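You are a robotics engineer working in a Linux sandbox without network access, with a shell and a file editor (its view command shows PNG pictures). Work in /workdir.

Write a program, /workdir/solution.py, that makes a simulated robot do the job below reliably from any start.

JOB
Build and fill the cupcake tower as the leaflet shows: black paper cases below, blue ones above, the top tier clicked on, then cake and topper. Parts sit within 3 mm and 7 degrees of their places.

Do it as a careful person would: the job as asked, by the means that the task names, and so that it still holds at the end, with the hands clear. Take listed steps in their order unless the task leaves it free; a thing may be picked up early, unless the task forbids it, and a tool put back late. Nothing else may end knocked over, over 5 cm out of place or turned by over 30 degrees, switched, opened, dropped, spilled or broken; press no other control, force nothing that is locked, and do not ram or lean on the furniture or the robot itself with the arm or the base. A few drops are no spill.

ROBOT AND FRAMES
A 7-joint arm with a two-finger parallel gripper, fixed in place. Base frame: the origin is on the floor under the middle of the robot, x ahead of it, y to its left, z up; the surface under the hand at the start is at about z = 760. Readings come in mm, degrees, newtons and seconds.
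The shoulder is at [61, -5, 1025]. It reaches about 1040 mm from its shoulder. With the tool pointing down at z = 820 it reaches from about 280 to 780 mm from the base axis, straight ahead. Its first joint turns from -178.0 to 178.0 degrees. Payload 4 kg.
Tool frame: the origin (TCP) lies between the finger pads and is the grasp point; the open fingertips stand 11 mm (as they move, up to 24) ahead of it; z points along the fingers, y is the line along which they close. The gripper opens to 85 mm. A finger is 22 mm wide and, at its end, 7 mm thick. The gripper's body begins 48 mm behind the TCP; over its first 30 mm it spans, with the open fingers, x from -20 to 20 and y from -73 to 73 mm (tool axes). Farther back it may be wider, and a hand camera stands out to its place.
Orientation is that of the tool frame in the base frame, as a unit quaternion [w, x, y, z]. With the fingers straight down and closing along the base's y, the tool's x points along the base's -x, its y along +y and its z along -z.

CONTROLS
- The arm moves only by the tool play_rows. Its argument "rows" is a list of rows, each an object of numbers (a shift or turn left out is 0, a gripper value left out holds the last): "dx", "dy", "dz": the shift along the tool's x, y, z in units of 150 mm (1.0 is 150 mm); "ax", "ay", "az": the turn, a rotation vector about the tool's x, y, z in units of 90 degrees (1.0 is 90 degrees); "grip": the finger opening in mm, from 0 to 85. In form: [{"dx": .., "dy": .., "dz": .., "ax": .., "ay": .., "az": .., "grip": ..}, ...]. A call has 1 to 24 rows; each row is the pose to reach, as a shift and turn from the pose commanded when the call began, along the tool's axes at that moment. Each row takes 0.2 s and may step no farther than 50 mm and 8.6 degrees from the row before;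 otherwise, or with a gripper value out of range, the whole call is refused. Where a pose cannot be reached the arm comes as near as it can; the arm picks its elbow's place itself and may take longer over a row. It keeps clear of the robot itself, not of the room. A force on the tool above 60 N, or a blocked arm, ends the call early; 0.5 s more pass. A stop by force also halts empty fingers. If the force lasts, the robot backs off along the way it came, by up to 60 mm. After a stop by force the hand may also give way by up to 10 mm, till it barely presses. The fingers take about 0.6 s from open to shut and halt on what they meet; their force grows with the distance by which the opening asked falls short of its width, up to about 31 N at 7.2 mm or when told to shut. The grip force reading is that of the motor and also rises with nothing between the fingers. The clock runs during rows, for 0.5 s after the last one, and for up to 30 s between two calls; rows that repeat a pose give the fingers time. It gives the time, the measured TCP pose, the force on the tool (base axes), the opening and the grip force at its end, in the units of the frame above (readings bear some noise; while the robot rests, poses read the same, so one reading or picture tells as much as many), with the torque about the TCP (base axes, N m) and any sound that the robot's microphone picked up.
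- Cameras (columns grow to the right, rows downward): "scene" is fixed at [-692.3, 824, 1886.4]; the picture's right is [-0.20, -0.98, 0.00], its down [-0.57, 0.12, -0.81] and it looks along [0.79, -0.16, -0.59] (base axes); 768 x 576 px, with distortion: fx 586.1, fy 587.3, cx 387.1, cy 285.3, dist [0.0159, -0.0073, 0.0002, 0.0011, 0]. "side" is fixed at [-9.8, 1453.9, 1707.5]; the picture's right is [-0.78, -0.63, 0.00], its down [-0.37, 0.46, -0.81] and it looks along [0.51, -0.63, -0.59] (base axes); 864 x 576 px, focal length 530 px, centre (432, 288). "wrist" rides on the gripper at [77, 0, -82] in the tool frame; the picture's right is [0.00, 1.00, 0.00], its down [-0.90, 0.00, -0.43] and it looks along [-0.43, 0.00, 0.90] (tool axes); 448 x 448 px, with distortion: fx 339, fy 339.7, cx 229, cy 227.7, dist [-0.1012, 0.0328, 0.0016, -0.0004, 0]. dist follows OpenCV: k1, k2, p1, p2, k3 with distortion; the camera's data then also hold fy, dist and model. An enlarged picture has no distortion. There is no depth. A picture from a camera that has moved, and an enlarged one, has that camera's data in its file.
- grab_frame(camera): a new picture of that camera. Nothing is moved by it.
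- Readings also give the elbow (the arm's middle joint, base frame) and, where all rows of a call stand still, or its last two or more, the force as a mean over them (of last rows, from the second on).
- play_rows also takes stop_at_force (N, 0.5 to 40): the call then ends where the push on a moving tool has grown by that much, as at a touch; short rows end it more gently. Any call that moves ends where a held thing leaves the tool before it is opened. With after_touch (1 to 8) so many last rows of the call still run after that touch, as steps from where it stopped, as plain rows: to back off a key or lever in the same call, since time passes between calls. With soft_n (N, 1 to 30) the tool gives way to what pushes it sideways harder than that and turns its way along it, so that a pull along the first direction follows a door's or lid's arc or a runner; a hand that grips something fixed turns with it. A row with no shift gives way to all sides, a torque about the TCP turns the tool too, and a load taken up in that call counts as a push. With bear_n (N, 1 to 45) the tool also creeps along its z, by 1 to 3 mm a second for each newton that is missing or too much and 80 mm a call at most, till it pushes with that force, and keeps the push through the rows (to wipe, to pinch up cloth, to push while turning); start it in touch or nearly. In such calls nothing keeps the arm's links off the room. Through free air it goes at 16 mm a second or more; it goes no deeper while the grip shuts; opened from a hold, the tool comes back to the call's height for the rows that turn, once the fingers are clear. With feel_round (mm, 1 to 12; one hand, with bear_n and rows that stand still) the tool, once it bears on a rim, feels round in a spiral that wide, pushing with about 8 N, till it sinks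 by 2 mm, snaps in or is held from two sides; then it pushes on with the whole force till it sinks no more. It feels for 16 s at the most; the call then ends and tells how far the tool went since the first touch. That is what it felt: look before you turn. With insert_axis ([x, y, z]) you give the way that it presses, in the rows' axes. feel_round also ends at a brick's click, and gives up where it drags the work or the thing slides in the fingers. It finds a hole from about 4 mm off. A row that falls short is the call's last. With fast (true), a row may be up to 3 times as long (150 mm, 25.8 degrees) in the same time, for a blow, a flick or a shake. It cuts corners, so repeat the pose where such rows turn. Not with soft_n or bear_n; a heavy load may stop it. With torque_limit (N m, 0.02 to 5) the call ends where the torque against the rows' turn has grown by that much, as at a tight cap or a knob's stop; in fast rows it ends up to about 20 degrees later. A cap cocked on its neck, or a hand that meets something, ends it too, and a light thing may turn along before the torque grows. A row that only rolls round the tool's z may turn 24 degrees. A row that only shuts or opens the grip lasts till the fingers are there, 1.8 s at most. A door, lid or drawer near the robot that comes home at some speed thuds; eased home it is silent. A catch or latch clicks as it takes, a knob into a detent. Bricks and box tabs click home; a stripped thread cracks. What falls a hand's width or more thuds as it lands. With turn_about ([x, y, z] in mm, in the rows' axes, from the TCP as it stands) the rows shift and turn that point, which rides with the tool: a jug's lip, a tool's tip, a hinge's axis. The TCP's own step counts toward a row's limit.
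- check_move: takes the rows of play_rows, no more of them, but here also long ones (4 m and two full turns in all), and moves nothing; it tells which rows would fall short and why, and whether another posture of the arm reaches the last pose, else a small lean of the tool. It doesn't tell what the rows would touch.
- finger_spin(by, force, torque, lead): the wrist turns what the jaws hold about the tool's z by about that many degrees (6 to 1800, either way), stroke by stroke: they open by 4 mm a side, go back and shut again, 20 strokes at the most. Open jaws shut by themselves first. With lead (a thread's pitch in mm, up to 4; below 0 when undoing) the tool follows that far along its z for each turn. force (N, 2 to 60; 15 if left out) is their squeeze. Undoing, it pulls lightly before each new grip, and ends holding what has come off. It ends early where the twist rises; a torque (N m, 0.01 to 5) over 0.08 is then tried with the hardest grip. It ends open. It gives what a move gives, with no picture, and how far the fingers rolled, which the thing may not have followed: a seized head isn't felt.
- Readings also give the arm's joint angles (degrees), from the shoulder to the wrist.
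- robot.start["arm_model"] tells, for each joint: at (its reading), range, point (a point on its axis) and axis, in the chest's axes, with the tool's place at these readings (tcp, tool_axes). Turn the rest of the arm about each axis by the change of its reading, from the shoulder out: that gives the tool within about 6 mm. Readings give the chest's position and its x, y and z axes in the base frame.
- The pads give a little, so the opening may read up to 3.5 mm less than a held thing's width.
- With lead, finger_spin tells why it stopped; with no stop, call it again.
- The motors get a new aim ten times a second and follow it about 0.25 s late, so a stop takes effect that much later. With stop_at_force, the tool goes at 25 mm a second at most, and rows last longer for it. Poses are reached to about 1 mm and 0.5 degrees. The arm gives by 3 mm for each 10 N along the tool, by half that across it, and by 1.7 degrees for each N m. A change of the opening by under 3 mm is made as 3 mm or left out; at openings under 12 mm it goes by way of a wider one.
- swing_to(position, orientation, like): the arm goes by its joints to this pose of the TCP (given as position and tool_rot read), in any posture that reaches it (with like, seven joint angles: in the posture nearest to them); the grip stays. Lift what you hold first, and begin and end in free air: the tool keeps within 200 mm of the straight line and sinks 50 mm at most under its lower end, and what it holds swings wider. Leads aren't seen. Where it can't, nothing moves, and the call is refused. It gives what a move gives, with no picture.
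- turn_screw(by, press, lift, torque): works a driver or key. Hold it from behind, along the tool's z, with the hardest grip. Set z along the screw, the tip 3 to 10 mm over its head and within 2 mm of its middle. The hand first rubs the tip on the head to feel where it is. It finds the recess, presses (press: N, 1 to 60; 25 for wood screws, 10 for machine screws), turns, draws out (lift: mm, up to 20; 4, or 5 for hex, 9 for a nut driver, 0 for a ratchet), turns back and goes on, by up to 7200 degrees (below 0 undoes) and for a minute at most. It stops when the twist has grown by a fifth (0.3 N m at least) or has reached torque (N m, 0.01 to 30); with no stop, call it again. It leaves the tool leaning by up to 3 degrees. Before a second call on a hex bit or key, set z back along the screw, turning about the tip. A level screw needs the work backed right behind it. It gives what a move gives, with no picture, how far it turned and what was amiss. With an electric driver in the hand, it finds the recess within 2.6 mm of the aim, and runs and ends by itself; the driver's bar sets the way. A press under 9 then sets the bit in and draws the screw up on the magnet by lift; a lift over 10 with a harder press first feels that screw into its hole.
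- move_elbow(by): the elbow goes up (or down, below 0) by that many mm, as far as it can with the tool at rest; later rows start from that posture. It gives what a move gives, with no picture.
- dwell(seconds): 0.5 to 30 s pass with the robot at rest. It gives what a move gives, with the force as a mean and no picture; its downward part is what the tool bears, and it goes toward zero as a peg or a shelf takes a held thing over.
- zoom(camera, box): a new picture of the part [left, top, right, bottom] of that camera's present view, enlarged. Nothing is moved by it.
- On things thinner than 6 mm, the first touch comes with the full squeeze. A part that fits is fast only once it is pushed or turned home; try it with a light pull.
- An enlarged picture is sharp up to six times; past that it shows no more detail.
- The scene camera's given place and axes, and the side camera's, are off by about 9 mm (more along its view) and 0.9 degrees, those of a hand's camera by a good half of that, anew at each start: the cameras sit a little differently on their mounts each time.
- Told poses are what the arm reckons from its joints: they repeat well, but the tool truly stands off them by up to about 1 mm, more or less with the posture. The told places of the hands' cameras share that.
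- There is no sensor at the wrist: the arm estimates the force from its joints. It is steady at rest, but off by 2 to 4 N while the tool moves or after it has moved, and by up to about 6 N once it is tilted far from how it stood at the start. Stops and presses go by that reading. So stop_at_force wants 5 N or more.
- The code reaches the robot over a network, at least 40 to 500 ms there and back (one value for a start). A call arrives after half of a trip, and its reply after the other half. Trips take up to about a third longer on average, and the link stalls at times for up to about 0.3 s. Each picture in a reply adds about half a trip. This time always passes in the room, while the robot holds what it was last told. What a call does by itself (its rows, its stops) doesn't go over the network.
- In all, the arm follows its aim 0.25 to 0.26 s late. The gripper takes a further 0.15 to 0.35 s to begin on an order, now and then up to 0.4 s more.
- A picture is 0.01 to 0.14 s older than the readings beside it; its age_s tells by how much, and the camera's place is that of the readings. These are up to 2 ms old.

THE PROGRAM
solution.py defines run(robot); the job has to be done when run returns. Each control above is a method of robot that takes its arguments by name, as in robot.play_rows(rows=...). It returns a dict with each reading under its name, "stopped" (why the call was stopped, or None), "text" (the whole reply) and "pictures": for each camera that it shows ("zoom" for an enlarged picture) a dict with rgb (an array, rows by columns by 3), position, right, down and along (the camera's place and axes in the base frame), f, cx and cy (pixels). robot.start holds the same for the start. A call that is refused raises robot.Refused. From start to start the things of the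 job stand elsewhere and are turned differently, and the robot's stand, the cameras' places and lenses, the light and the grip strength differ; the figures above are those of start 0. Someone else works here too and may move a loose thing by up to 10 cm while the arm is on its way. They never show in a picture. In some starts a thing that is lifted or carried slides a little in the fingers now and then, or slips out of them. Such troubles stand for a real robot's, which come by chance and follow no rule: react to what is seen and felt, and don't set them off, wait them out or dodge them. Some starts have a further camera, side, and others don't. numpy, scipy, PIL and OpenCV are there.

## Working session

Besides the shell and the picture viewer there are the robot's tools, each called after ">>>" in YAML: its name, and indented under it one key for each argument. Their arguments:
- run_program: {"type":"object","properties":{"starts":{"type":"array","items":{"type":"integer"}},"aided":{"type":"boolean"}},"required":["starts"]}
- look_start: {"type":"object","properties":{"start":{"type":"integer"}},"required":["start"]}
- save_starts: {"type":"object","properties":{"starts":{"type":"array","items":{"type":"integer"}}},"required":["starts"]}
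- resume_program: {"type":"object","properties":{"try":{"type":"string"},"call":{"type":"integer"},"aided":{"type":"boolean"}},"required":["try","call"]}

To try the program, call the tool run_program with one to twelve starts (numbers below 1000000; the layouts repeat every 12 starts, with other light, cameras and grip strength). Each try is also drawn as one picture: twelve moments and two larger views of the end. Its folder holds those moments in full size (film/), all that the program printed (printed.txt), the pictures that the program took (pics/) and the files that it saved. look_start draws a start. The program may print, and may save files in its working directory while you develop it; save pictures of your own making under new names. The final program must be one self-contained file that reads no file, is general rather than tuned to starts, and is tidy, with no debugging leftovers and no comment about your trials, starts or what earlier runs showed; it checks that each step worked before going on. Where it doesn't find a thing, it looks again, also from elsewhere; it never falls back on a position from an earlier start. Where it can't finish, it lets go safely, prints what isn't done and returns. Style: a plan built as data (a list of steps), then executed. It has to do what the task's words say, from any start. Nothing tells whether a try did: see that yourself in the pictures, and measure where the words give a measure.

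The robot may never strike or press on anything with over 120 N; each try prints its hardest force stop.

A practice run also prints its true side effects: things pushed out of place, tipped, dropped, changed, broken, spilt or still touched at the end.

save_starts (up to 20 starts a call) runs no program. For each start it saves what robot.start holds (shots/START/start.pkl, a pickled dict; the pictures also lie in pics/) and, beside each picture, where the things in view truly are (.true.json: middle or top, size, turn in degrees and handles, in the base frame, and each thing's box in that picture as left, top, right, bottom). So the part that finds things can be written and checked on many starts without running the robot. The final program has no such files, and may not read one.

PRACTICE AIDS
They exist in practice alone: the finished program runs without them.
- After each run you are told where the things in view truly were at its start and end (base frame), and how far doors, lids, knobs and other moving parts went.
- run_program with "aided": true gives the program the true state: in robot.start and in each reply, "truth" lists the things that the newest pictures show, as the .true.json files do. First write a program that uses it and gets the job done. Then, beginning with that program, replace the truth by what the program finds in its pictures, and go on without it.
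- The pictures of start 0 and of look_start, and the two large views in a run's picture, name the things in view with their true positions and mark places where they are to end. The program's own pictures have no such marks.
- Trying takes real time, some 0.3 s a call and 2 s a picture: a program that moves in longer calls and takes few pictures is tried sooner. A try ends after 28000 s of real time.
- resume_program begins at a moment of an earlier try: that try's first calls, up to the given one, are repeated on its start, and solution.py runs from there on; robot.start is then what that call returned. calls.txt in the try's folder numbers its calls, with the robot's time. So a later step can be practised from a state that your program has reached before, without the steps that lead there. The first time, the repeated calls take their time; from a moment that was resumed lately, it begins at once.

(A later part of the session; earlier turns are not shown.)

```bash
cd /workdir; cat src/a_geom.py src/b_shape.py src/c_kinds.py src/d_view.py src/e_fit.py
```

```text
import itertools
from collections import Counter
from dataclasses import dataclass, field
from functools import cached_property

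import cv2
import numpy as np
from scipy.ndimage import distance_transform_edt, gaussian_filter1d, map_coordinates
from scipy.spatial.transform import Rotation

# ---------------------------------------------------------------- poses (4 x 4; mm, degrees)

X, Y, Z = np.eye(3)


def pose(at=(0, 0, 0), turn=(0, 0, 0)):
    """A pose from a place and a rotation vector."""
    T = np.eye(4)
    T[:3, :3] = Rotation.from_rotvec(np.asarray(turn, float), degrees=True).as_matrix()
    T[:3, 3] = at
    return T


def spin(angle):
    return pose(turn=Z * angle)


def placed(T, at):
    """The orientation of T at another place."""
    T = T.copy()
    T[:3, 3] = at
    return T


def raised(T, height):
    return placed(T, T[:3, 3] + Z * height)


def inv(T):
    return np.linalg.inv(T)


def apply(T, points):
    return np.asarray(points, float) @ T[:3, :3].T + T[:3, 3]


def turn_of(T):
    return Rotation.from_matrix(T[:3, :3]).as_rotvec(degrees=True)


def norm(v):
    return np.linalg.norm(v, axis=-1)


def unit(v):
    return v / np.maximum(norm(v), 1e-9)[..., None]


def angle_between(a, b):
    return np.degrees(2 * np.arctan2(norm(unit(a) - unit(b)), norm(unit(a) + unit(b))))


def tilt_of(T):
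    return angle_between(T[:3, 2], Z)


def bearing(v):
    return np.degrees(np.arctan2(v[1], v[0]))


def heading(angle):
    angle = np.radians(angle)
    return np.stack([np.cos(angle), np.sin(angle), np.zeros_like(angle)], -1)


def wrap(angle, period=360.0):
    return (angle + period / 2) % period - period / 2


def aligned(T, axis):
    """T turned the shortest way, in place, so that its z lies along the axis."""
    turn = unit(np.cross(T[:3, 2], axis) + 1e-9 * T[:3, 0]) * angle_between(T[:3, 2], axis)
    return placed(pose(turn=turn) @ T, T[:3, 3])


def outside(*gaps):
    """Distance to a body from the distances to its square-set faces."""
    gaps = np.stack(gaps)
    return np.sqrt(np.sum(np.maximum(gaps, 0) ** 2, 0)) + np.minimum(gaps.max(0), 0)


# ---------------------------------------------------------------- shapes

WHITE, RED, SKY, NAVY, BLACK, TAN, FLORAL, SHADE, BACKGROUND, CLOTH, UNKNOWN, TRIM = range(12)
PAINT = np.array([(225, 220, 215), (205, 35, 35), (130, 180, 210), (25, 30, 75), (35, 30, 35), (270, 225, 155),
                  (95, 125, 180), (150, 145, 140), (110, 120, 125), (15, 60, 145), (0, 0, 0), (0, 0, 0)], float)
PAINT = np.c_[PAINT, 130 * (np.arange(len(PAINT)) == FLORAL)]       # red, green, blue and how patterned it is


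class Lathe:
    """A turned surface: corners (radius, height, colour of the stretch that follows), about the z of a frame."""

    def __init__(self, corners, frame=np.eye(4), holes=(), stripes=0):
        corners = np.array(corners, float)
        self.corners, self.colours = corners[:, :2], corners[:-1, 2].astype(int)
        self.frame, self.into = frame, inv(frame)
        self.holes, self.stripes = holes, stripes

    def cast(self, eye, rays):
        """Distance to the first hit of each ray, and the colour there."""
        o, d = apply(self.into, eye), (rays @ self.into[:3, :3].T)[:, None, :]
        start, step = self.corners[:-1], np.diff(self.corners, axis=0)
        nr, nz = unit(step)[:, 1], -unit(step)[:, 0]
        level = nr * start[:, 0] + nz * start[:, 1]
        rest = level - nz * o[2]
        a = nr ** 2 * (d[..., 0] ** 2 + d[..., 1] ** 2) - (nz * d[..., 2]) ** 2
        b = nr ** 2 * (o[0] * d[..., 0] + o[1] * d[..., 1]) + rest * nz * d[..., 2]
        c = nr ** 2 * (o[0] ** 2 + o[1] ** 2) - rest ** 2
        root = np.sqrt(np.maximum(b * b - a * c, 0))
        t = np.stack([-b - root, -b + root]) / np.where(np.abs(a) < 1e-12, 1e-12, a)
        x, y, z = (o[k] + t * d[..., k] for k in range(3))
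        r = np.hypot(x, y)
        share = ((r - start[:, 0]) * step[:, 0] + (z - start[:, 1]) * step[:, 1]) / norm(step) ** 2
        hit = (t > 0) & (share >= 0) & (share <= 1) & (np.abs(nr * r + nz * z - level) < 1e-2)
        for hx, hy, radius in self.holes:
            hit &= np.hypot(x - hx, y - hy) > radius
        t = np.where(hit, t, np.inf).min(axis=0)
        depth, colour = t.min(axis=1), self.colours[t.argmin(axis=1)]
        if self.stripes:
            p = o + np.where(np.isfinite(depth), depth, 0)[:, None] * d[:, 0]
            sector = np.floor(np.arctan2(p[:, 1], p[:, 0]) * self.stripes / np.pi)
            colour = np.where(sector % 2 == 1, RED, colour)
        return depth, colour

    def edges(self, eye, spacing):
        """Where edges may show from the eye: rows of (place along the profile, azimuth, runs round the axis)."""
        o, rows = apply(self.into, eye), []
        for i, (r, z) in enumerate(self.corners):
            count = int(min(2 * np.pi * r / spacing, 120))
            rows += [(i, 2 * np.pi * k / count, 1) for k in range(count)]
        for i, (start, step) in enumerate(zip(self.corners, np.diff(self.corners, axis=0))):
            if abs(step[1]) > 1e-6:
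                reach = (start[0] + step[0] / step[1] * (o[2] - start[1])) / max(np.hypot(o[0], o[1]), 1e-6)
                count = int(round(norm(step) / spacing)) * (abs(reach) < 1)
                rows += [(i + (k + .5) / count, np.arctan2(o[1], o[0]) + side * np.arccos(reach), 0)
                         for k in range(count) for side in (-1, 1)]
            if self.stripes:
                rows += [(i + .5, k * np.pi / self.stripes, 0) for k in range(2 * self.stripes)]
        return np.array(rows).reshape(-1, 3)

    def points(self, along, azimuth):
        r, z = (np.interp(along, np.arange(len(self.corners)), column) for column in self.corners.T)
        return apply(self.frame, np.stack([r * np.cos(azimuth), r * np.sin(azimuth), z], -1))


def cast(lathes, T, eye, rays):
    """First hits of rays on a shape that stands at T."""
    depth, colour = np.full(len(rays), np.inf), np.full(len(rays), BACKGROUND)
    eye, rays = apply(inv(T), eye), rays @ inv(T)[:3, :3].T
    for lathe in lathes:
        d, c = lathe.cast(eye, rays)
        depth, colour = np.minimum(d, depth), np.where(d < depth, c, colour)
    return depth, colour


# ---------------------------------------------------------------- the parts (origin under the middle, z up)

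WELL_RADIUS, WELL_DEPTH, PEG_SIDE, PEG_HEIGHT = 19.4, 5.0, 14.0, 12.0


@dataclass
class Hold:
    """Where the fingers take a part."""
    height: float
    width: float
    dip: float              # how far the fingertips reach past that height
    squeeze: float = 0.0    # the opening that is asked for; soft parts are held gently
    sides: tuple = None     # the turns about its axis from which it can be taken; None: any


@dataclass(eq=False)
class Kind:
    name: str
    lathes: list            # how it looks
    solids: list            # the room it takes: cylinders (radius, from height, to height)
    holds: tuple = ()       # the best one first
    rests: tuple = ()       # how else than upright it may rest: (tilt, height of the origin, turn about its axis)
    yaws: tuple = (0,)      # the turns about its axis at which it looks different

    @property
    def height(self):
        return max(top for _, _, top in self.solids)

    @property
    def size(self):
        return np.hypot(max(radius for radius, _, _ in self.solids), self.height / 2)


@dataclass(eq=False)
class Thing:
    kind: Kind
    pose: np.ndarray
    seated: bool = False

    @property
    def middle(self):
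        return apply(self.pose, Z * self.kind.height / 2)

    def distance(self, points):
        """How far the points are outside it."""
        p = apply(inv(self.pose), points)
        r = np.hypot(p[..., 0], p[..., 1])
        return np.min([outside(r - radius, np.abs(p[..., 2] - (low + high) / 2) - (high - low) / 2)
                       for radius, low, high in self.kind.solids], axis=0)

    def hull(self, margin=0.0):
        """Points all over it."""
        return apply(self.pose, [r * heading(a) + Z * z for radius, low, high in self.kind.solids
                                 for r in np.arange(radius + margin, 0, -22) for z in (low, (low + high) / 2, high + margin)
                                 for a in np.linspace(0, 360, max(6, int(r / 2.5)), endpoint=False)])


def wells(count, radius, first):
    return [radius * heading(first + 360 / count * k) for k in range(count)]


def square_peg(height):
    return [(10, height, UNKNOWN), (10, height + PEG_HEIGHT, UNKNOWN), (0, height + PEG_HEIGHT, UNKNOWN)]


def plate(radius, low, high):
    return [(0, low, SHADE), (radius, low, RED), (radius, high, RED), (radius - .45, high, WHITE)]


def tier(radius, top, hub, places):
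    body = plate(radius, top - 10, top) + [(16.5, top, UNKNOWN), (16.5, hub, UNKNOWN)] + square_peg(hub)
    well = [(0, top - WELL_DEPTH, SKY), (WELL_RADIUS, top - WELL_DEPTH, SHADE), (WELL_RADIUS, top, SHADE)]
    return [Lathe(body, holes=[(x, y, WELL_RADIUS) for x, y, _ in places])] + [Lathe(well, pose(p)) for p in places]


def pillar(name, band, peg):
    body = [(0, 0, SHADE), (16, 0, WHITE), (16, 16, WHITE), (13.5, 20.5, WHITE), (13.5, 26.1, band),
            (13.5, 42.1, WHITE), (13.5, 51.8, WHITE), (16, 56, WHITE), (16, 62.2, WHITE)]
    return Kind(name, [Lathe(body + peg)], [(16, 0, 62), (10, 62, peg[-1][1])], [Hold(59, 32, 19)], [(90, 16, 0)])


def cupcake(name, case, icing):
    body = [(0, 0, case), (18.2, 0, case), (22.7, 28.6, icing), (22.8, 30, icing), (20.7, 36.3, icing),
            (17, 40.5, UNKNOWN), (17, 47, UNKNOWN), (12, 50, TRIM), (0, 50, TRIM)]
    return Kind(name, [Lathe(body)], [(23, 0, 40), (19, 40, 55)], [Hold(30, 45, 16, 36)], [(81, 17.5, 0)])


def life_ring():
    tube = [(14 + 4.2 * x, 4.2 * y, WHITE) for x, y, _ in heading(np.arange(15, 376, 30))]
    stick = [(0, 0, UNKNOWN), (1.7, 0, UNKNOWN), (1.7, 18, WHITE), (1.7, 33, WHITE)]
    return [Lathe(tube, pose(Z * 50, X * 90) @ spin(67.5), stripes=4), Lathe(stick)]


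BOTTOM_WELLS, MIDDLE_WELLS = wells(6, 76.1, 0), wells(4, 52.1, 45)
BOTTOM = Kind("bottom tier", tier(104.65, 28, 36, BOTTOM_WELLS), [(105, 0, 28), (16, 28, 36), (10, 36, 48)], yaws=range(0, 60, 12))
MIDDLE = Kind("middle tier", tier(78.6, 10, 24, MIDDLE_WELLS), [(79, 0, 10), (16, 10, 24), (10, 24, 36)],
              [Hold(19, 32, 6)], yaws=range(0, 90, 15))
TOP = Kind("top tier", [Lathe(plate(42.5, 12, 20) + [(6.4, 20, WHITE), (6.4, 38, WHITE), (4.4, 40, WHITE), (0, 40, WHITE)])],
           [(16, 0, 12), (43, 12, 20), (6.4, 20, 40)], [Hold(33, 13, 10)], [(25, 0, 0)])
RED_PILLAR = pillar("red banded pillar", RED, square_peg(62.2))
BLUE_PILLAR = pillar("blue banded pillar", NAVY, [(6.6, 62.2, WHITE), (6.6, 69, WHITE), (4.6, 71.2, WHITE), (0, 71.2, WHITE)])
CHOCOLATE = cupcake("cupcake in a black case", BLACK, TAN)
VANILLA = cupcake("cupcake in a blue case", FLORAL, WHITE)
CAKE = Kind("cake", [Lathe([(0, 0, UNKNOWN), (29.3, 0, UNKNOWN), (29.3, 5.5, UNKNOWN), (27.55, 5.5, WHITE), (27.55, 39, WHITE),
                            (26, 42.5, WHITE), (23, 44, WHITE), (2.55, 44, BLACK), (0, 44, BLACK)])],
            [(28.5, 0, 44)], [Hold(26, 55, 16, 45)], [(14, 3, 0), (90, 27.5, 0)])
TOPPER = Kind("topper", life_ring(), [(2, 0, 32), (18, 32, 68)],
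              [Hold(50, 8.4, 14, 6.3, (0, 180)), Hold(50, 36.4, 2.5, sides=(90, 270))], [(86, 1.7, 90)], range(0, 180, 22))


# ---------------------------------------------------------------- pictures

class View:
    """An enlarged (so undistorted) picture with its camera."""

    def __init__(self, picture, mount=np.eye(4), hidden=(), white=None, blur=4.0):
        self.told = np.eye(4)
        axes = np.array([picture[k] for k in ("right", "down", "along")], float).T
        self.told[:3, :3], self.told[:3, 3] = Rotation.from_matrix(axes).as_matrix(), picture["position"]
        self.camera = self.told @ mount
        self.f, self.centre = picture["f"], np.array([picture["cx"], picture["cy"]])
        self.rgb = np.ascontiguousarray(picture["rgb"])
        self.white, self.blur = self.palest() if white is None else white, blur
        self.open = np.zeros(self.rgb.shape[:2], np.uint8)
        self.open[3:-3, 3:-3] = 1
        for corners in hidden:
            self.open[self.covered(corners)] = 0

    def covered(self, corners):
        """The pixels on which the convex body with these corners lies."""
        hull = cv2.convexHull(np.int32(np.clip(self.project(corners), -2e4, 2e4)))
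        return cv2.fillConvexPoly(np.zeros(self.open.shape, np.uint8), hull, 1) > 0

    @property
    def eye(self):
        return self.camera[:3, 3]

    def project(self, points, camera=None):
        p = apply(inv(self.camera if camera is None else camera), points)
        return self.centre + self.f * p[..., :2] / np.maximum(p[..., 2:], 1.0)

    def rays(self, pixels):
        d = (pixels - self.centre) / self.f
        return unit(np.concatenate([d, np.ones_like(d[..., :1])], -1)) @ self.camera[:3, :3].T

    def index(self, pixels):
        h, w = self.open.shape
        return np.clip(pixels[..., 1] + .5, 0, h - 1).astype(int), np.clip(pixels[..., 0] + .5, 0, w - 1).astype(int)

    def shows(self, pixels):
        return self.open[self.index(pixels)] > 0

    def colours(self, pixels):
        where = [pixels[..., 1], pixels[..., 0]]
        return np.stack([map_coordinates(self.rgb[..., k], where, np.float32, order=1, mode="nearest")
                         for k in range(3)], -1)

    def palest(self):
        """The colour cast, from the palest pixels that aren't burnt out."""
        rgb = self.rgb[::3, ::3].reshape(-1, 3)
        rgb = rgb[rgb.max(axis=1) < 250]
        white = rgb[rgb.min(axis=1) >= np.percentile(rgb.min(axis=1), 90)].mean(axis=0) + 1
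        return white / white.max()

    @cached_property
    def likeness(self):
        """For each pixel and each colour of the shapes, how alike they are (0 to 255); also for cloth and wood."""
        r, g, b = np.moveaxis(cv2.GaussianBlur(self.rgb, (0, 0), .9) / self.white.astype(np.float32) + 12, -1, 0)
        light = np.maximum(np.maximum(r, g), b)
        warm, green = (r - b) / light, (g - (r + b) / 2) / light

        def ramp(value, none, full):
            return np.clip((value - none) / (full - none), 0, 1)

        def near(mask):
            return ramp(cv2.GaussianBlur(mask, (0, 0), self.blur), 0, .12)

        like = {WHITE: ramp(warm, -.3, -.15) * ramp(warm, .33, .2) * ramp(light, 85, 125) * ramp(green, -.15, -.07),
                RED: ramp(green, -.04, -.13) * ramp(warm, .1, .3),
                SKY: ramp(warm, -.65, -.55) * ramp(warm, -.12, -.22) * ramp(green, -.04, -.01) * ramp(light, 80, 115),
                NAVY: ramp(light, 165, 115) * ramp(warm, .3, .15) * ramp(green, 0, -.04),
                BLACK: ramp(light, 135, 90) * ramp(warm, -.45, -.15),
                FLORAL: ramp(warm, -.72, -.58) * ramp(warm, .12, -.05) * ramp(light, 40, 65),
                TAN: ramp(warm, .17, .3) * ramp(green, -.13, -.06) * ramp(light, 65, 95),
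                CLOTH: ramp(warm, -.45, -.6)}
        like[BACKGROUND] = np.maximum(like[CLOTH], like[TAN])
        like[UNKNOWN] = near(ramp(like[BACKGROUND], .5, .2))
        like[TRIM] = near(like[RED]) * near(ramp(light, 125, 85) * (1 - like[RED]) * (1 - like[CLOTH]))
        return np.stack([np.uint8(255 * like.get(colour, 0 * light)) for colour in range(len(PAINT))], -1)


def trace(view, lathes, T, others, pixels):
    """What the model shows at the pixels: distance to the shape, and colour; UNKNOWN where others are in front."""
    rays = view.rays(pixels)
    depth, colour = cast(lathes, T, view.eye, rays)
    own = np.isfinite(depth)
    nearest = depth
    for other in others:
        d, c = cast(other.kind.lathes, other.pose, view.eye, rays)
        colour, own = np.where(d < nearest, c, colour), own & (d >= nearest)
        nearest = np.minimum(d, nearest)
    return nearest, np.where(view.shows(pixels), colour, UNKNOWN), own


def outline(view, lathes, T, others=(), spacing=2.0):
    """The edges that a shape at T should show: points on the shape, pixels, normals, colour steps."""
    eye = apply(inv(T), view.eye)
    rows = [lathe.edges(eye, spacing) for lathe in lathes]
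    points = np.vstack([lathe.points(e[:, 0], e[:, 1]) for lathe, e in zip(lathes, rows)])
    onward = np.vstack([lathe.points(e[:, 0] + .01 * (1 - e[:, 2]), e[:, 1] + .01 * e[:, 2])
                        for lathe, e in zip(lathes, rows)])
    pixels = view.project(apply(T, points))
    normals = unit(view.project(apply(T, onward)) - pixels)[:, ::-1] * [1, -1]
    distance = norm(apply(T, points) - view.eye)
    scale = (view.f / distance)[:, None]
    keep = view.shows(pixels) & (trace(view, lathes, T, others, pixels)[0] > distance - 1.5)
    points, pixels, normals, scale = points[keep], pixels[keep], normals[keep], scale[keep]
    (a, far_a), (b, far_b) = ([trace(view, lathes, T, others, pixels + side * gap * scale * normals)[1]
                               for gap in (.06, .8)] for side in (1, -1))
    for side, colours in ((1, (a, far_a)), (-1, (b, far_b))):
        cloth = view.likeness[(*view.index(pixels + side * (spacing + 1) * scale * normals), CLOTH)] > 128
        for colour in colours:
            colour[cloth & (colour == BACKGROUND)] = CLOTH
    near_step, far_step = PAINT[a] - PAINT[b], PAINT[far_a] - PAINT[far_b]
    step = (near_step + far_step) / 2
    good = (np.max([a, b, far_a, far_b], axis=0) < UNKNOWN) & (np.minimum(norm(near_step), norm(far_step)) > 70)
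    good &= angle_between(near_step, far_step) < 42
    return points[good], pixels[good], normals[good], unit(step[good]), scale[good, 0]


def find_edges(view, pixels, normals, steps, scale, reach):
    """Searches across each expected edge; gives the offset (pixels) and the strength of the best step in colour."""
    half = max(reach * np.median(scale), 2.5)
    pitch = max(half / 16, .5)
    offsets = np.arange(-int(half / pitch) - 6, int(half / pitch) + 7) * pitch
    along = normals[:, ::-1] * [1, -1] * np.maximum(.5 * scale, 1)[:, None]
    lines = pixels[:, None] + offsets[:, None] * normals[:, None]
    most = 4 if steps[:, 3].any() else 1
    band = np.array([view.colours(lines + k * along[:, None]) for k in range(-most, most + 1)])
    profile = np.dstack([band[most - 1:most + 2].mean(axis=0), 2.5 * band[..., 0].std(axis=0)])
    profile[steps[:, 3] != 0, :, :3] = band[:, steps[:, 3] != 0].mean(axis=0)
    width = max(1.0, 1.5 * pitch) / pitch
    slope = gaussian_filter1d(np.einsum("nkc,nc->nk", profile, steps), width, order=1, mode="nearest") * width * 2.5
    peaks = (slope >= np.roll(slope, 1, 1)) & (slope >= np.roll(slope, -1, 1)) & (np.abs(offsets) <= half)
    rated = np.where(peaks & view.shows(lines), np.minimum(slope, 90 + .2 * slope), 0) * np.exp(-(offsets / half) ** 2)
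    best, n = np.clip(rated.argmax(axis=1), 1, len(offsets) - 2), np.arange(len(pixels))
    low, mid, high = slope[n, best - 1], slope[n, best], slope[n, best + 1]
    shift = np.clip(.5 * (high - low) / np.maximum(2 * mid - low - high, 1e-6), -1, 1)
    return offsets[best] + shift * pitch, np.where(rated[n, best] > 0, mid, 0)


def nudged(T, frame, change):
    """T shifted and turned by six numbers along the axes, and about the origin, of a frame."""
    return frame @ pose(change[:3], change[3:6]) @ inv(frame) @ T


def fit(views, lathes, T, frame, slack, reaches, others=(), mount=None):
    """Moves a shape until its edges meet those in the views.

    slack: how far each of the six numbers of the change is expected to go. With a mount, the camera's place
    on the hand is fitted too. Gives the pose, the share of the expected edges that were met, and the mount.
    """
    slack = np.r_[slack, [8, 8, 12, 1, 1, 1] if mount is not None else []]
    free, change, met = slack > 0, np.zeros(len(slack)), 0.0

    def spread(values):
        full = np.zeros(len(slack))
        full[free] = values * slack[free]
        return full

    def camera(view, change):
        return view.camera if mount is None else view.told @ mount @ pose(change[6:9], change[9:])

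    for reach in reaches:
        matches = []
        for view in views:
            view.camera = camera(view, change)
            points, pixels, normals, steps, scale = outline(view, lathes, nudged(T, frame, change), others,
                                                            max(1.5, reach * .6))
            if len(points):
                offset, strength = find_edges(view, pixels, normals, steps, scale, reach)
                matches.append((view, points, pixels + offset[:, None] * normals, normals, scale, strength > 16))
        if sum(m[-1].sum() for m in matches) < 8:
            return nudged(T, frame, change), 0.0, mount
        seen = np.concatenate([m[-1] for m in matches])

        def misses(values):
            change = spread(values)
            S = nudged(T, frame, change)
            return np.concatenate([np.sum((view.project(apply(S, points), camera(view, change)) - found) * normals, 1) / scale
                                   for view, points, found, normals, scale, _ in matches])

        values, noise = change[free] / slack[free], max(reach / 4, .2)
        for _ in range(5):
            miss = misses(values)
            J = np.stack([(misses(values + 1e-3 * e) - miss) * 1e3 for e in np.eye(len(values))], 1)
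            weight = seen / (1 + (miss / noise) ** 2) / (3 * noise) ** 2
            values = values - np.linalg.solve(J.T * weight @ J + np.eye(len(values)), J.T * weight @ miss + values)
        change = spread(values)
        tolerance = np.concatenate([.45 + .6 / m[4] for m in matches])
        met = np.mean(seen & (np.abs(misses(values)) < tolerance))
    if mount is not None:
        for view in views:
            view.camera = camera(view, change)
        mount = mount @ pose(change[6:9], change[9:])
    return nudged(T, frame, change), met, mount
```

```bash
cd /workdir; cat src/g_arm.py src/h_eyes.py
```

```text
# ---------------------------------------------------------------- the hand, and room for it

DOWN = pose(turn=Y * 180)
LENS = np.array([[0, -.903, -.43, 77], [1, 0, 0, 0], [0, -.43, .903, -82], [0, 0, 0, 1]])
WIDE = 85.0


def tip_reach(opening):
    """How far the fingertips stand ahead of the TCP."""
    return np.sqrt(57.15 ** 2 - (opening / 2 - 5.6) ** 2) - 33.0


def finger_corners(opening):
    """Corner points of the two fingers in the tool frame."""
    tip = tip_reach(opening)
    return [np.array([(x * half, side * (opening / 2 + y), tip + z) for x in (-1, 1)
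                      for half, y, z in ((12, -1, 1), (12, 8.5, 1), (13, 17, -38), (13, -1, -42))]) for side in (-1, 1)]


def hand_balls(opening):
    """Balls (x, y, z, radius) that fill the fingers, the gripper, its camera and the wrist."""
    tip, half = tip_reach(opening), opening / 2
    finger = [(x, half + 4, tip - back, 4.3) for x in (-7.5, 0, 7.5) for back in (3.5, 11)]
    finger += [(x, half + 6, tip - back, 6.5) for x in (-5.5, 5.5) for back in (20, 31)]
    finger += [(0, half + 12, tip - 48, 16), (0, half + 13, tip - 68, 19), (0, half + 8, -80, 20), (0, 18, -72, 22),
               (62, 28, -140, 26)]
    body = [(0, 0, -108, 42), (86, 0, -98, 23), (60, 0, -118, 18), (-44, 0, -108, 29)]
    body += [(0, 0, -z, 48) for z in (150, 195, 240, 280, 315)]
    return np.array(body + [(x, side * y, z, r) for x, y, z, r in finger for side in (-1, 1)])


BOARD = 9.0                                         # thickness of the boards
LEAFLET_WIDTH, LEAFLET_HEIGHT, LEAFLET_LEAN = 420.0, 297.0, 28.0
BACKDROP = [(300, -40, 100), (0, 120, 260), (0, 300, 700)]      # decorations: from this far aside and back, this high
CRUISE = 90.0                                       # no loose part stands this high
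GRID = 5.0
STRIP = np.stack(np.meshgrid(np.arange(-680, 680, GRID), np.arange(-380, 0, GRID), 0, indexing="ij"), -1)[:, :, 0]


@dataclass
class Room:
    """What is known to stand about. The table's frame lies at the leaflet's foot: x to the right, y away."""
    level: float = 760.0
    table: np.ndarray = None
    cloth: np.ndarray = None        # over the strip before the leaflet: how far the bare cloth reaches all round
    things: list = field(default_factory=list)

    def clearance(self, poses, balls, ignore=()):
        """The least distance between the balls and anything else, for each pose of the tool."""
        poses = np.asarray(poses)
        p = np.einsum("nij,bj->nbi", poses[:, :3, :3], balls[:, :3]) + poses[:, None, :3, 3]
        gap = p[..., 2] - self.level
        if self.table is not None:
            x, y, z = np.moveaxis(apply(inv(self.table), p), -1, 0)
            lean = np.radians(LEAFLET_LEAN)
            gap = np.minimum(gap, outside(z * np.sin(lean) - y * np.cos(lean), np.abs(x) - LEAFLET_WIDTH / 2,
                                          z - LEAFLET_HEIGHT * np.cos(lean)))
            for aside, back, height in BACKDROP:
                gap = np.minimum(gap, outside(aside - np.abs(x), back - y, z - height))
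            if self.cloth is not None:
                cells = (np.stack([x, y]) - STRIP[0, 0, :2, None, None]) / GRID
                gap = np.minimum(gap, outside(map_coordinates(self.cloth, cells, order=1), z - BOARD))
        for thing in self.things:
            if thing not in ignore:
                gap = np.minimum(gap, thing.distance(p))
        return (gap - balls[:, 3]).min(axis=1)


def lean_and_yaw(T):
    """Splits a tool orientation into a yaw of the upright tool, and a lean about a level axis."""
    upright = aligned(T, -Z)
    return turn_of(T @ inv(upright)), bearing(-upright[:3, 0])


def tool(at, yaw, lean=(0, 0, 0)):
    """The tool pointing down with its camera looking toward the yaw, then leant."""
    return placed(pose(turn=lean) @ spin(yaw) @ DOWN, at)


def between(A, B, whole_turns=0, step=20.0):
    """Poses from A (left out) to B; turning and shifting go together."""
    (lean_a, yaw_a), (lean_b, yaw_b) = lean_and_yaw(A), lean_and_yaw(B)
    turn, shift = wrap(yaw_b - yaw_a) + 360 * whole_turns, B[:3, 3] - A[:3, 3]
    count = int(np.ceil(max(norm(shift) / step, (1.2 * abs(turn) + norm(lean_b - lean_a)) / 7.5, 1e-6)))
    return [tool(A[:3, 3] + shift * s, yaw_a + turn * s, lean_a + (lean_b - lean_a) * s)
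            for s in np.arange(1, count + 1) / count]


class Trouble(Exception):
    """A step has gone wrong; the scene has to be looked at again."""


class Arm:
    """Moves the tool, and knows what it can reach."""

    def __init__(self, robot, room):
        self.robot, self.room, self.load = robot, room, None
        model = robot.start["arm_model"]
        joints = np.array(model["point"])
        self.shoulder = np.array(robot.start["chest position"]) + [*joints[0, :2], joints[1, 2]]
        self.upper, self.fore = norm(joints[3] - joints[1]), norm(joints[5] - joints[3])
        self.hand = norm(np.array(model["tcp"]) - joints[5])
        self.read(robot.start)

    def read(self, reply, command=None):
        """Takes in a reply. Each move lands a little beside the commanded pose, so that one is tracked as well."""
        w, x, y, z = reply["tool_rot"]
        self.reply, self.opening = reply, min(reply["opening"], WIDE)
        self.pose = self.command = pose(reply["position"], Rotation.from_quat([x, y, z, w]).as_rotvec(degrees=True))
        if command is not None:
            miss = inv(command) @ self.pose
            if norm(miss[:3, 3]) < 1.7 and norm(turn_of(miss)) < .8:
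                self.command = command @ pose(.3 * miss[:3, 3], .3 * turn_of(miss))

    def posture(self, poses):
        """With the elbow up: the wrist's distance from the shoulder, and the last three joints' angles."""
        poses = np.asarray(poses)
        wrist = poses[:, :3, 3] - self.hand * poses[:, :3, 2] - self.shoulder
        span = norm(wrist)
        corner = np.arccos(np.clip((self.fore ** 2 + span ** 2 - self.upper ** 2) / (2 * self.fore * span), -1, 1))
        forearm = Rotation.from_euler("ZY", np.c_[np.arctan2(wrist[:, 1], wrist[:, 0]), np.arccos(wrist[:, 2] / span) + corner])
        R = forearm.inv().as_matrix() @ poses[:, :3, :3]
        return (span, -np.degrees(np.arctan2(R[:, 1, 2], R[:, 0, 2])), np.degrees(np.arccos(np.clip(R[:, 2, 2], -1, 1))),
                -np.degrees(np.arctan2(-R[:, 2, 1], R[:, 2, 0])))

    def ease(self, poses, angles=None):
        """How far each pose is from the arm's limits (mm or degrees); below 0 it is out of reach."""
        span, twist, bend, roll = angles or self.posture(poses)
        return np.min([self.upper + self.fore - 3 - span, (span - 275) / 3, 150 - np.abs(twist), bend - 18, 114 - bend,
                       162 - np.abs(roll)], axis=0)

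    def can_follow(self, poses):
        span, twist, bend, roll = self.posture([self.pose, *poses])
        roll = np.unwrap(roll, period=360)
        roll -= 360 * np.round((roll[0] - self.reply["joint angles"][6]) / 360)
        ease = self.ease(None, (span, np.unwrap(twist, period=360), bend, roll))
        return ease.min() >= min(ease[0] - 3, -1.5)

    def carried(self):
        """The held part, if any, where it is now."""
        return [Thing(self.load.kind, self.pose @ self.load.pose)] if self.load else []

    def balls(self, opening=None):
        balls = hand_balls(self.opening if opening is None else opening)
        return balls if self.load is None else np.vstack([balls, np.pad(self.load.hull(), ((0, 0), (0, 1)))])

    def within_reach(self, T):
        """T, drawn in toward the shoulder as far as that is needed."""
        wrist = T[:3, 3] - self.hand * T[:3, 2] - self.shoulder
        most = np.sqrt(max((self.upper + self.fore - 12) ** 2 - wrist[2] ** 2, 1))
        return placed(T, T[:3, 3] - unit(wrist * [1, 1, 0]) * max(norm(wrist[:2]) - most, 0))

    def route(self, goal):
        """The lowest clear way to the goal that passes over all loose things, as legs of poses; None if there is none."""
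        start, balls = self.command, self.balls()
        margin = min(14, *(self.room.clearance([start, goal], balls) - 1))
        safe = [T[2, 3] + max(self.room.level + CRUISE - np.min(apply(T, balls[:, :3])[:, 2] - balls[:, 3]), 0)
                for T in (start, goal)]
        direct = norm(start[:2, 3] - goal[:2, 3]) < 30 or safe == [start[2, 3], goal[2, 3]]
        for height in [None] * int(direct) + list(max(safe) + np.arange(0, 330, 25)):
            over = [] if height is None else [self.within_reach(raised(T, height - T[2, 3])) for T in (start, goal)]
            for upright, turns in itertools.product((False, True)[:1 + len(over) // 2], (0, 1, -1)):
                stops = [start, *over[:1], *(self.within_reach(aligned(T, -Z)) for T in over if upright), *over[1:], goal]
                legs = [between(A, B, turns * (i == len(stops) // 2 - 1), 20 if self.load else 32)
                        for i, (A, B) in enumerate(zip(stops, stops[1:]))]
                poses = [T for leg in legs for T in leg]
                if self.can_follow(poses) and self.room.clearance(poses, balls).min() >= margin:
                    return [leg for leg, A, B in zip(legs, stops, stops[1:]) if len(leg) > 1 or np.abs(A - B).max() > .01]
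        return None

    def play(self, poses, grip=None, **options):
        """Plays the poses; gives why that was stopped, or None."""
        for part in (poses[i:i + 22] for i in range(0, len(poses), 22)):
            steps = inv(self.command) @ np.array(part)
            rows = [dict(zip(("dx", "dy", "dz", "ax", "ay", "az"), np.r_[step[:3, 3] / 150, turn_of(step) / 90].tolist()),
                         **({} if grip is None else {"grip": float(grip)})) for step in steps]
            reply = self.robot.play_rows(rows=rows, **options)
            free = not reply["stopped"] and "bear_n" not in options
            self.read(reply, part[-1] if free else None)
            if reply["stopped"] or free and norm(self.pose[:3, 3] - part[-1][:3, 3]) > 12:
                return reply["stopped"] or "it fell short"
        return None

    def slide(self, goal, step=12.0, **options):
        """A straight move."""
        return self.play(between(self.command, goal, step=step), **options)

    def feel(self, goal, force):
        """A straight move that ends at a touch. The force reading wavers, so it takes two stops in one place."""
        for _ in range(4):
            start = self.pose
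            if not self.slide(goal, stop_at_force=force) or norm(self.pose[:3, 3] - goal[:3, 3]) < 2.5:
                return True
            if norm(self.pose[:3, 3] - start[:3, 3]) < 1.5:
                break
        return False

    def travel(self, goal):
        legs = self.route(goal)
        if legs is None:
            raise Trouble("there is no clear way for the arm")
        for leg in legs:
            if abs(self.reply["joint angles"][2]) > 35 and len(leg) > 5:
                self.read(self.robot.move_elbow(by=200))
            stopped = self.play(leg)
            if stopped:
                raise Trouble("the arm was stopped on its way: " + stopped)

    def grip(self, opening):
        self.play([self.command] * 4, min(opening, WIDE))


# ---------------------------------------------------------------- looking

def around(centre, radius, step=GRID):
    """Places on a level grid within the radius."""
    steps = np.arange(-radius, radius + 1, step)
    offsets = np.stack(np.meshgrid(steps, steps, 0), -1).reshape(-1, 3)
    return centre + offsets[norm(offsets) <= radius]


class Eyes:
    """Takes pictures, and keeps the room's things where the pictures show them."""

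    def __init__(self, robot, arm, room):
        self.robot, self.arm, self.room = robot, arm, room
        self.mount, self.white = np.eye(4), None
        self.wrist = robot.start["pictures"]["wrist"]

    def picture(self, camera, box):
        return self.robot.zoom(camera=camera, box=[int(edge) for edge in box])["pictures"]["zoom"]

    def view(self, thing=None, margin=12.0):
        """What the hand's camera sees, enlarged round the thing."""
        size = np.array(self.wrist["rgb"].shape[1::-1])
        box, blur = (0, 0, *size), 4.0
        if thing is not None:
            p = apply(inv(self.arm.pose @ LENS @ self.mount), thing.middle)
            half = int(np.clip(self.wrist["f"] * (thing.kind.size + margin) / p[2], 40, size.min() / 2))
            centre = np.clip([self.wrist["cx"], self.wrist["cy"]] + self.wrist["f"] * p[:2] / p[2], half, size - half)
            box, blur = (*(centre - half), *(centre + half)), 2.3 * size[0] / (thing.kind.size + margin)
        fingers = [apply(self.arm.pose, corners) for corners in finger_corners(self.arm.opening)]
        return View(self.picture("wrist", box), self.mount, fingers, self.white, blur)

    def aim(self, target, turn, slant, distance):
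        """Brings the camera to look at the target, so far off the vertical, and turned from looking away from the robot."""
        yaw = bearing(target - self.arm.shoulder) + turn
        upright = tool((0, 0, 0), yaw, heading(yaw - 90) * (slant - angle_between(LENS[:3, 2], Z)))
        camera = upright @ LENS
        for farther in (0, 60, 120):
            goal = self.arm.within_reach(placed(upright, target - (distance + farther) * camera[:3, 2] - camera[:3, 3]))
            if self.room.clearance([goal], self.arm.balls())[0] > 20 and self.arm.route(goal) is not None:
                self.arm.travel(goal)
                return True
        return False

    def views_from(self, stations, thing=None):
        return [self.view(thing) for station in stations if self.aim(*station)]

    def places_to_try(self):
        """Where the fixed cameras show something like the bottom tier; then all round."""
        level = Z * self.room.level
        places = around(level + self.arm.shoulder * [1, 1, 0], 900, 10)
        places = places[(norm(places - level) > 250) & (places[:, 0] > -200)]
        for camera, picture in self.robot.start["pictures"].items():
            if camera != "wrist":
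                views = [View(self.picture(camera, (0, 0, *picture["rgb"].shape[1::-1])))]
                yield from (T[:3, 3] for T in guesses(views, BOTTOM, places, True, 2))
        yield from (level + 600 * heading(angle) for angle in (45, 15, -15, -45, 75, -75))

    def find_table(self):
        """Finds the bottom tier and the leaflet; the tier also tells how the camera sits on the hand."""
        for place in self.places_to_try():
            for _ in range(2):
                first = self.views_from([(place + Z * 28, -70, 25, 420)])
                for T in guesses(first, BOTTOM, around(place, 220, 8), True, 1):
                    self.white, place = first[0].white, T[:3, 3]
                    if refine(first, BOTTOM, T, [], (15, 15, 15, 1, 1, 8), (14, 8, 4, 2))[1] > .4:
                        tier = self.calibrate(T)
                        if tier is not None:
                            return tier
        raise Trouble("the bottom tier is not to be seen")

    def calibrate(self, T):
        target = T[:3, 3] + Z * 28
        views = self.views_from([(target, -90, 40, 340), (target, -140, 5, 330), (target, 180, 0, 330),
                                 (target, 140, 15, 330), (target, 90, 35, 340)])
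        T, met, mount = fit(views, BOTTOM.lathes, T, T, [15, 15, 10, 0, 0, 8], (18, 10, 5, 2.5, 1.2), mount=self.mount)
        table, clear = leaflet_foot(views, T[:3, 3])
        if len(views) < 3 or met < .6 or clear < .4:
            return None
        self.mount, self.room.level, self.room.table = mount, T[2, 3], table
        turns = (0, 60, -60)
        return Thing(BOTTOM, T @ spin(turns[peg_scores(views, T @ pose(Z * 36), turns).argmax()]), seated=True)

    def survey(self, kinds):
        """Looks over the table for loose parts of these kinds, from more sides while some are missing."""
        room, views = self.room, []
        room.things = [thing for thing in room.things if thing.seated]
        tiers = [thing for thing in room.things if thing.kind in (BOTTOM, MIDDLE)]
        places = np.vstack([apply(room.table, STRIP.reshape(-1, 3) + Z * z) for z in (0, BOARD)] +
                           [around(apply(tier.pose, Z * (top - 2)), radius) for tier in tiers
                            for radius, _, top in tier.kind.solids[:1]])
        targets = [apply(room.table, [x, -170, 20]) for x in (-440, -160, 160, 440)]
        for turn, slant in ((50, 33), (105, 20)):
            views += self.views_from([(target, turn, slant, 400) for target in targets] +
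                                     [(target, -turn, slant, 400) for target in targets[::-1]])
            for view, tier in itertools.product(views, tiers):
                view.likeness[view.covered(tier.hull()), BACKGROUND] = 255
            found = find(views, kinds, places, room.things)
            if len(found) == len(kinds):
                break
        room.things += found
        self.map_cloth(views)

    def map_cloth(self, views):
        points = apply(self.room.table, STRIP + Z * BOARD / 2)
        for view in views:
            for thing in self.room.things:
                view.open[view.covered(thing.hull(3))] = 0
        unseen = ~np.any([view.shows(view.project(points)) for view in views], axis=0)
        nearest = tuple(distance_transform_edt(unseen, return_distances=False, return_indices=True))
        self.room.cloth = GRID * (distance_transform_edt(np.pad(share(views, points, CLOTH)[nearest] > .5, 1))[1:-1, 1:-1] - .5)

    def measure(self, thing, views, slack, reaches=(6, 3, 1.5, 1)):
        """Fits a thing anew; tells whether it was there. A seated one is partly hidden, so only its edges count."""
        others = [other for other in self.room.things + self.arm.carried() if other is not thing]
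        T, met = refine(views, thing.kind, thing.pose, others, slack, reaches)
        seen = met > .55 and (thing.seated or rate(views, thing.kind, T, np.zeros((1, 3)), False, 41)[0] > .45)
        DEBUG('measure', thing.kind.name, T, thing.pose, met, rate(views, thing.kind, T, np.zeros((1, 3)), False, 41)[0])
        if seen:
            thing.pose = T
        return seen

    def inspect(self, thing, views=()):
        """Measures a thing from two sides, taking the views that are lacking; tells whether it was there."""
        others = [other for other in self.room.things if other is not thing]

        def worth(turn):
            toward = heading(bearing(thing.middle - self.arm.shoulder) + turn)
            sight = thing.middle + np.arange(30, 200, 10)[:, None] * unit(Z - toward)
            across = [abs(np.cross(toward, heading(bearing(thing.middle - view.eye)))[2]) for view in views]
            return min([20] + [other.distance(sight).min() for other in others]) + 12 * sum(across)

        views, turns = list(views), [-45, 45, -70, 70, -95, 95, -125, 125]
        while turns and len(views) < 2:
            turn = max(turns, key=worth)
            turns.remove(turn)
            views += self.views_from([(thing.middle, turn, 45 if abs(turn) < 100 else 30, 240 + thing.kind.size)], thing)
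        return (self.measure(thing, views, (3, 3, 3, 4, 4, 4), (5, 2.5, 1.2, 1)) or
                self.measure(thing, views, (6, 6, 8, 8, 8, 10), (13, 8, 4, 2, 1)))

    def measure_load(self, squash):
        """Sees how the held part, which may be squashed, sits in the fingers; gives the view, or None if it isn't there."""
        arm = self.arm
        held = arm.carried()[0]
        views = [self.view(held, 18)]
        frame = placed(arm.pose, apply(arm.pose, Z * 5))
        squashed = arm.pose @ np.diag([1, squash, 1, 1]) @ arm.load.pose
        others = [other for other in self.room.things if norm(other.middle - held.middle) < 220]
        (T, met, _), (far, far_met, _) = (fit(views, held.kind.lathes, squashed, frame, slack, reaches, others) for slack, reaches in
                                          (([.8, .4, 2.5, .7, 2.5, 1.5], (4, 2, 1, 1)), ([4, .5, 8, 1, 10, 4], (13, 8, 4, 2, 1))))
        DEBUG('load', held.kind.name, inv(arm.pose) @ T @ inv(squashed) @ held.pose, arm.load.pose, met, 0)
        DEBUG('   far', held.kind.name, inv(arm.pose) @ far @ inv(squashed) @ held.pose, arm.load.pose, far_met, 0)
        if max(met, far_met) < .5:
            return None
        arm.load.pose = inv(arm.pose) @ (far if far_met > met + .1 else T) @ inv(squashed) @ held.pose
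        return views
```

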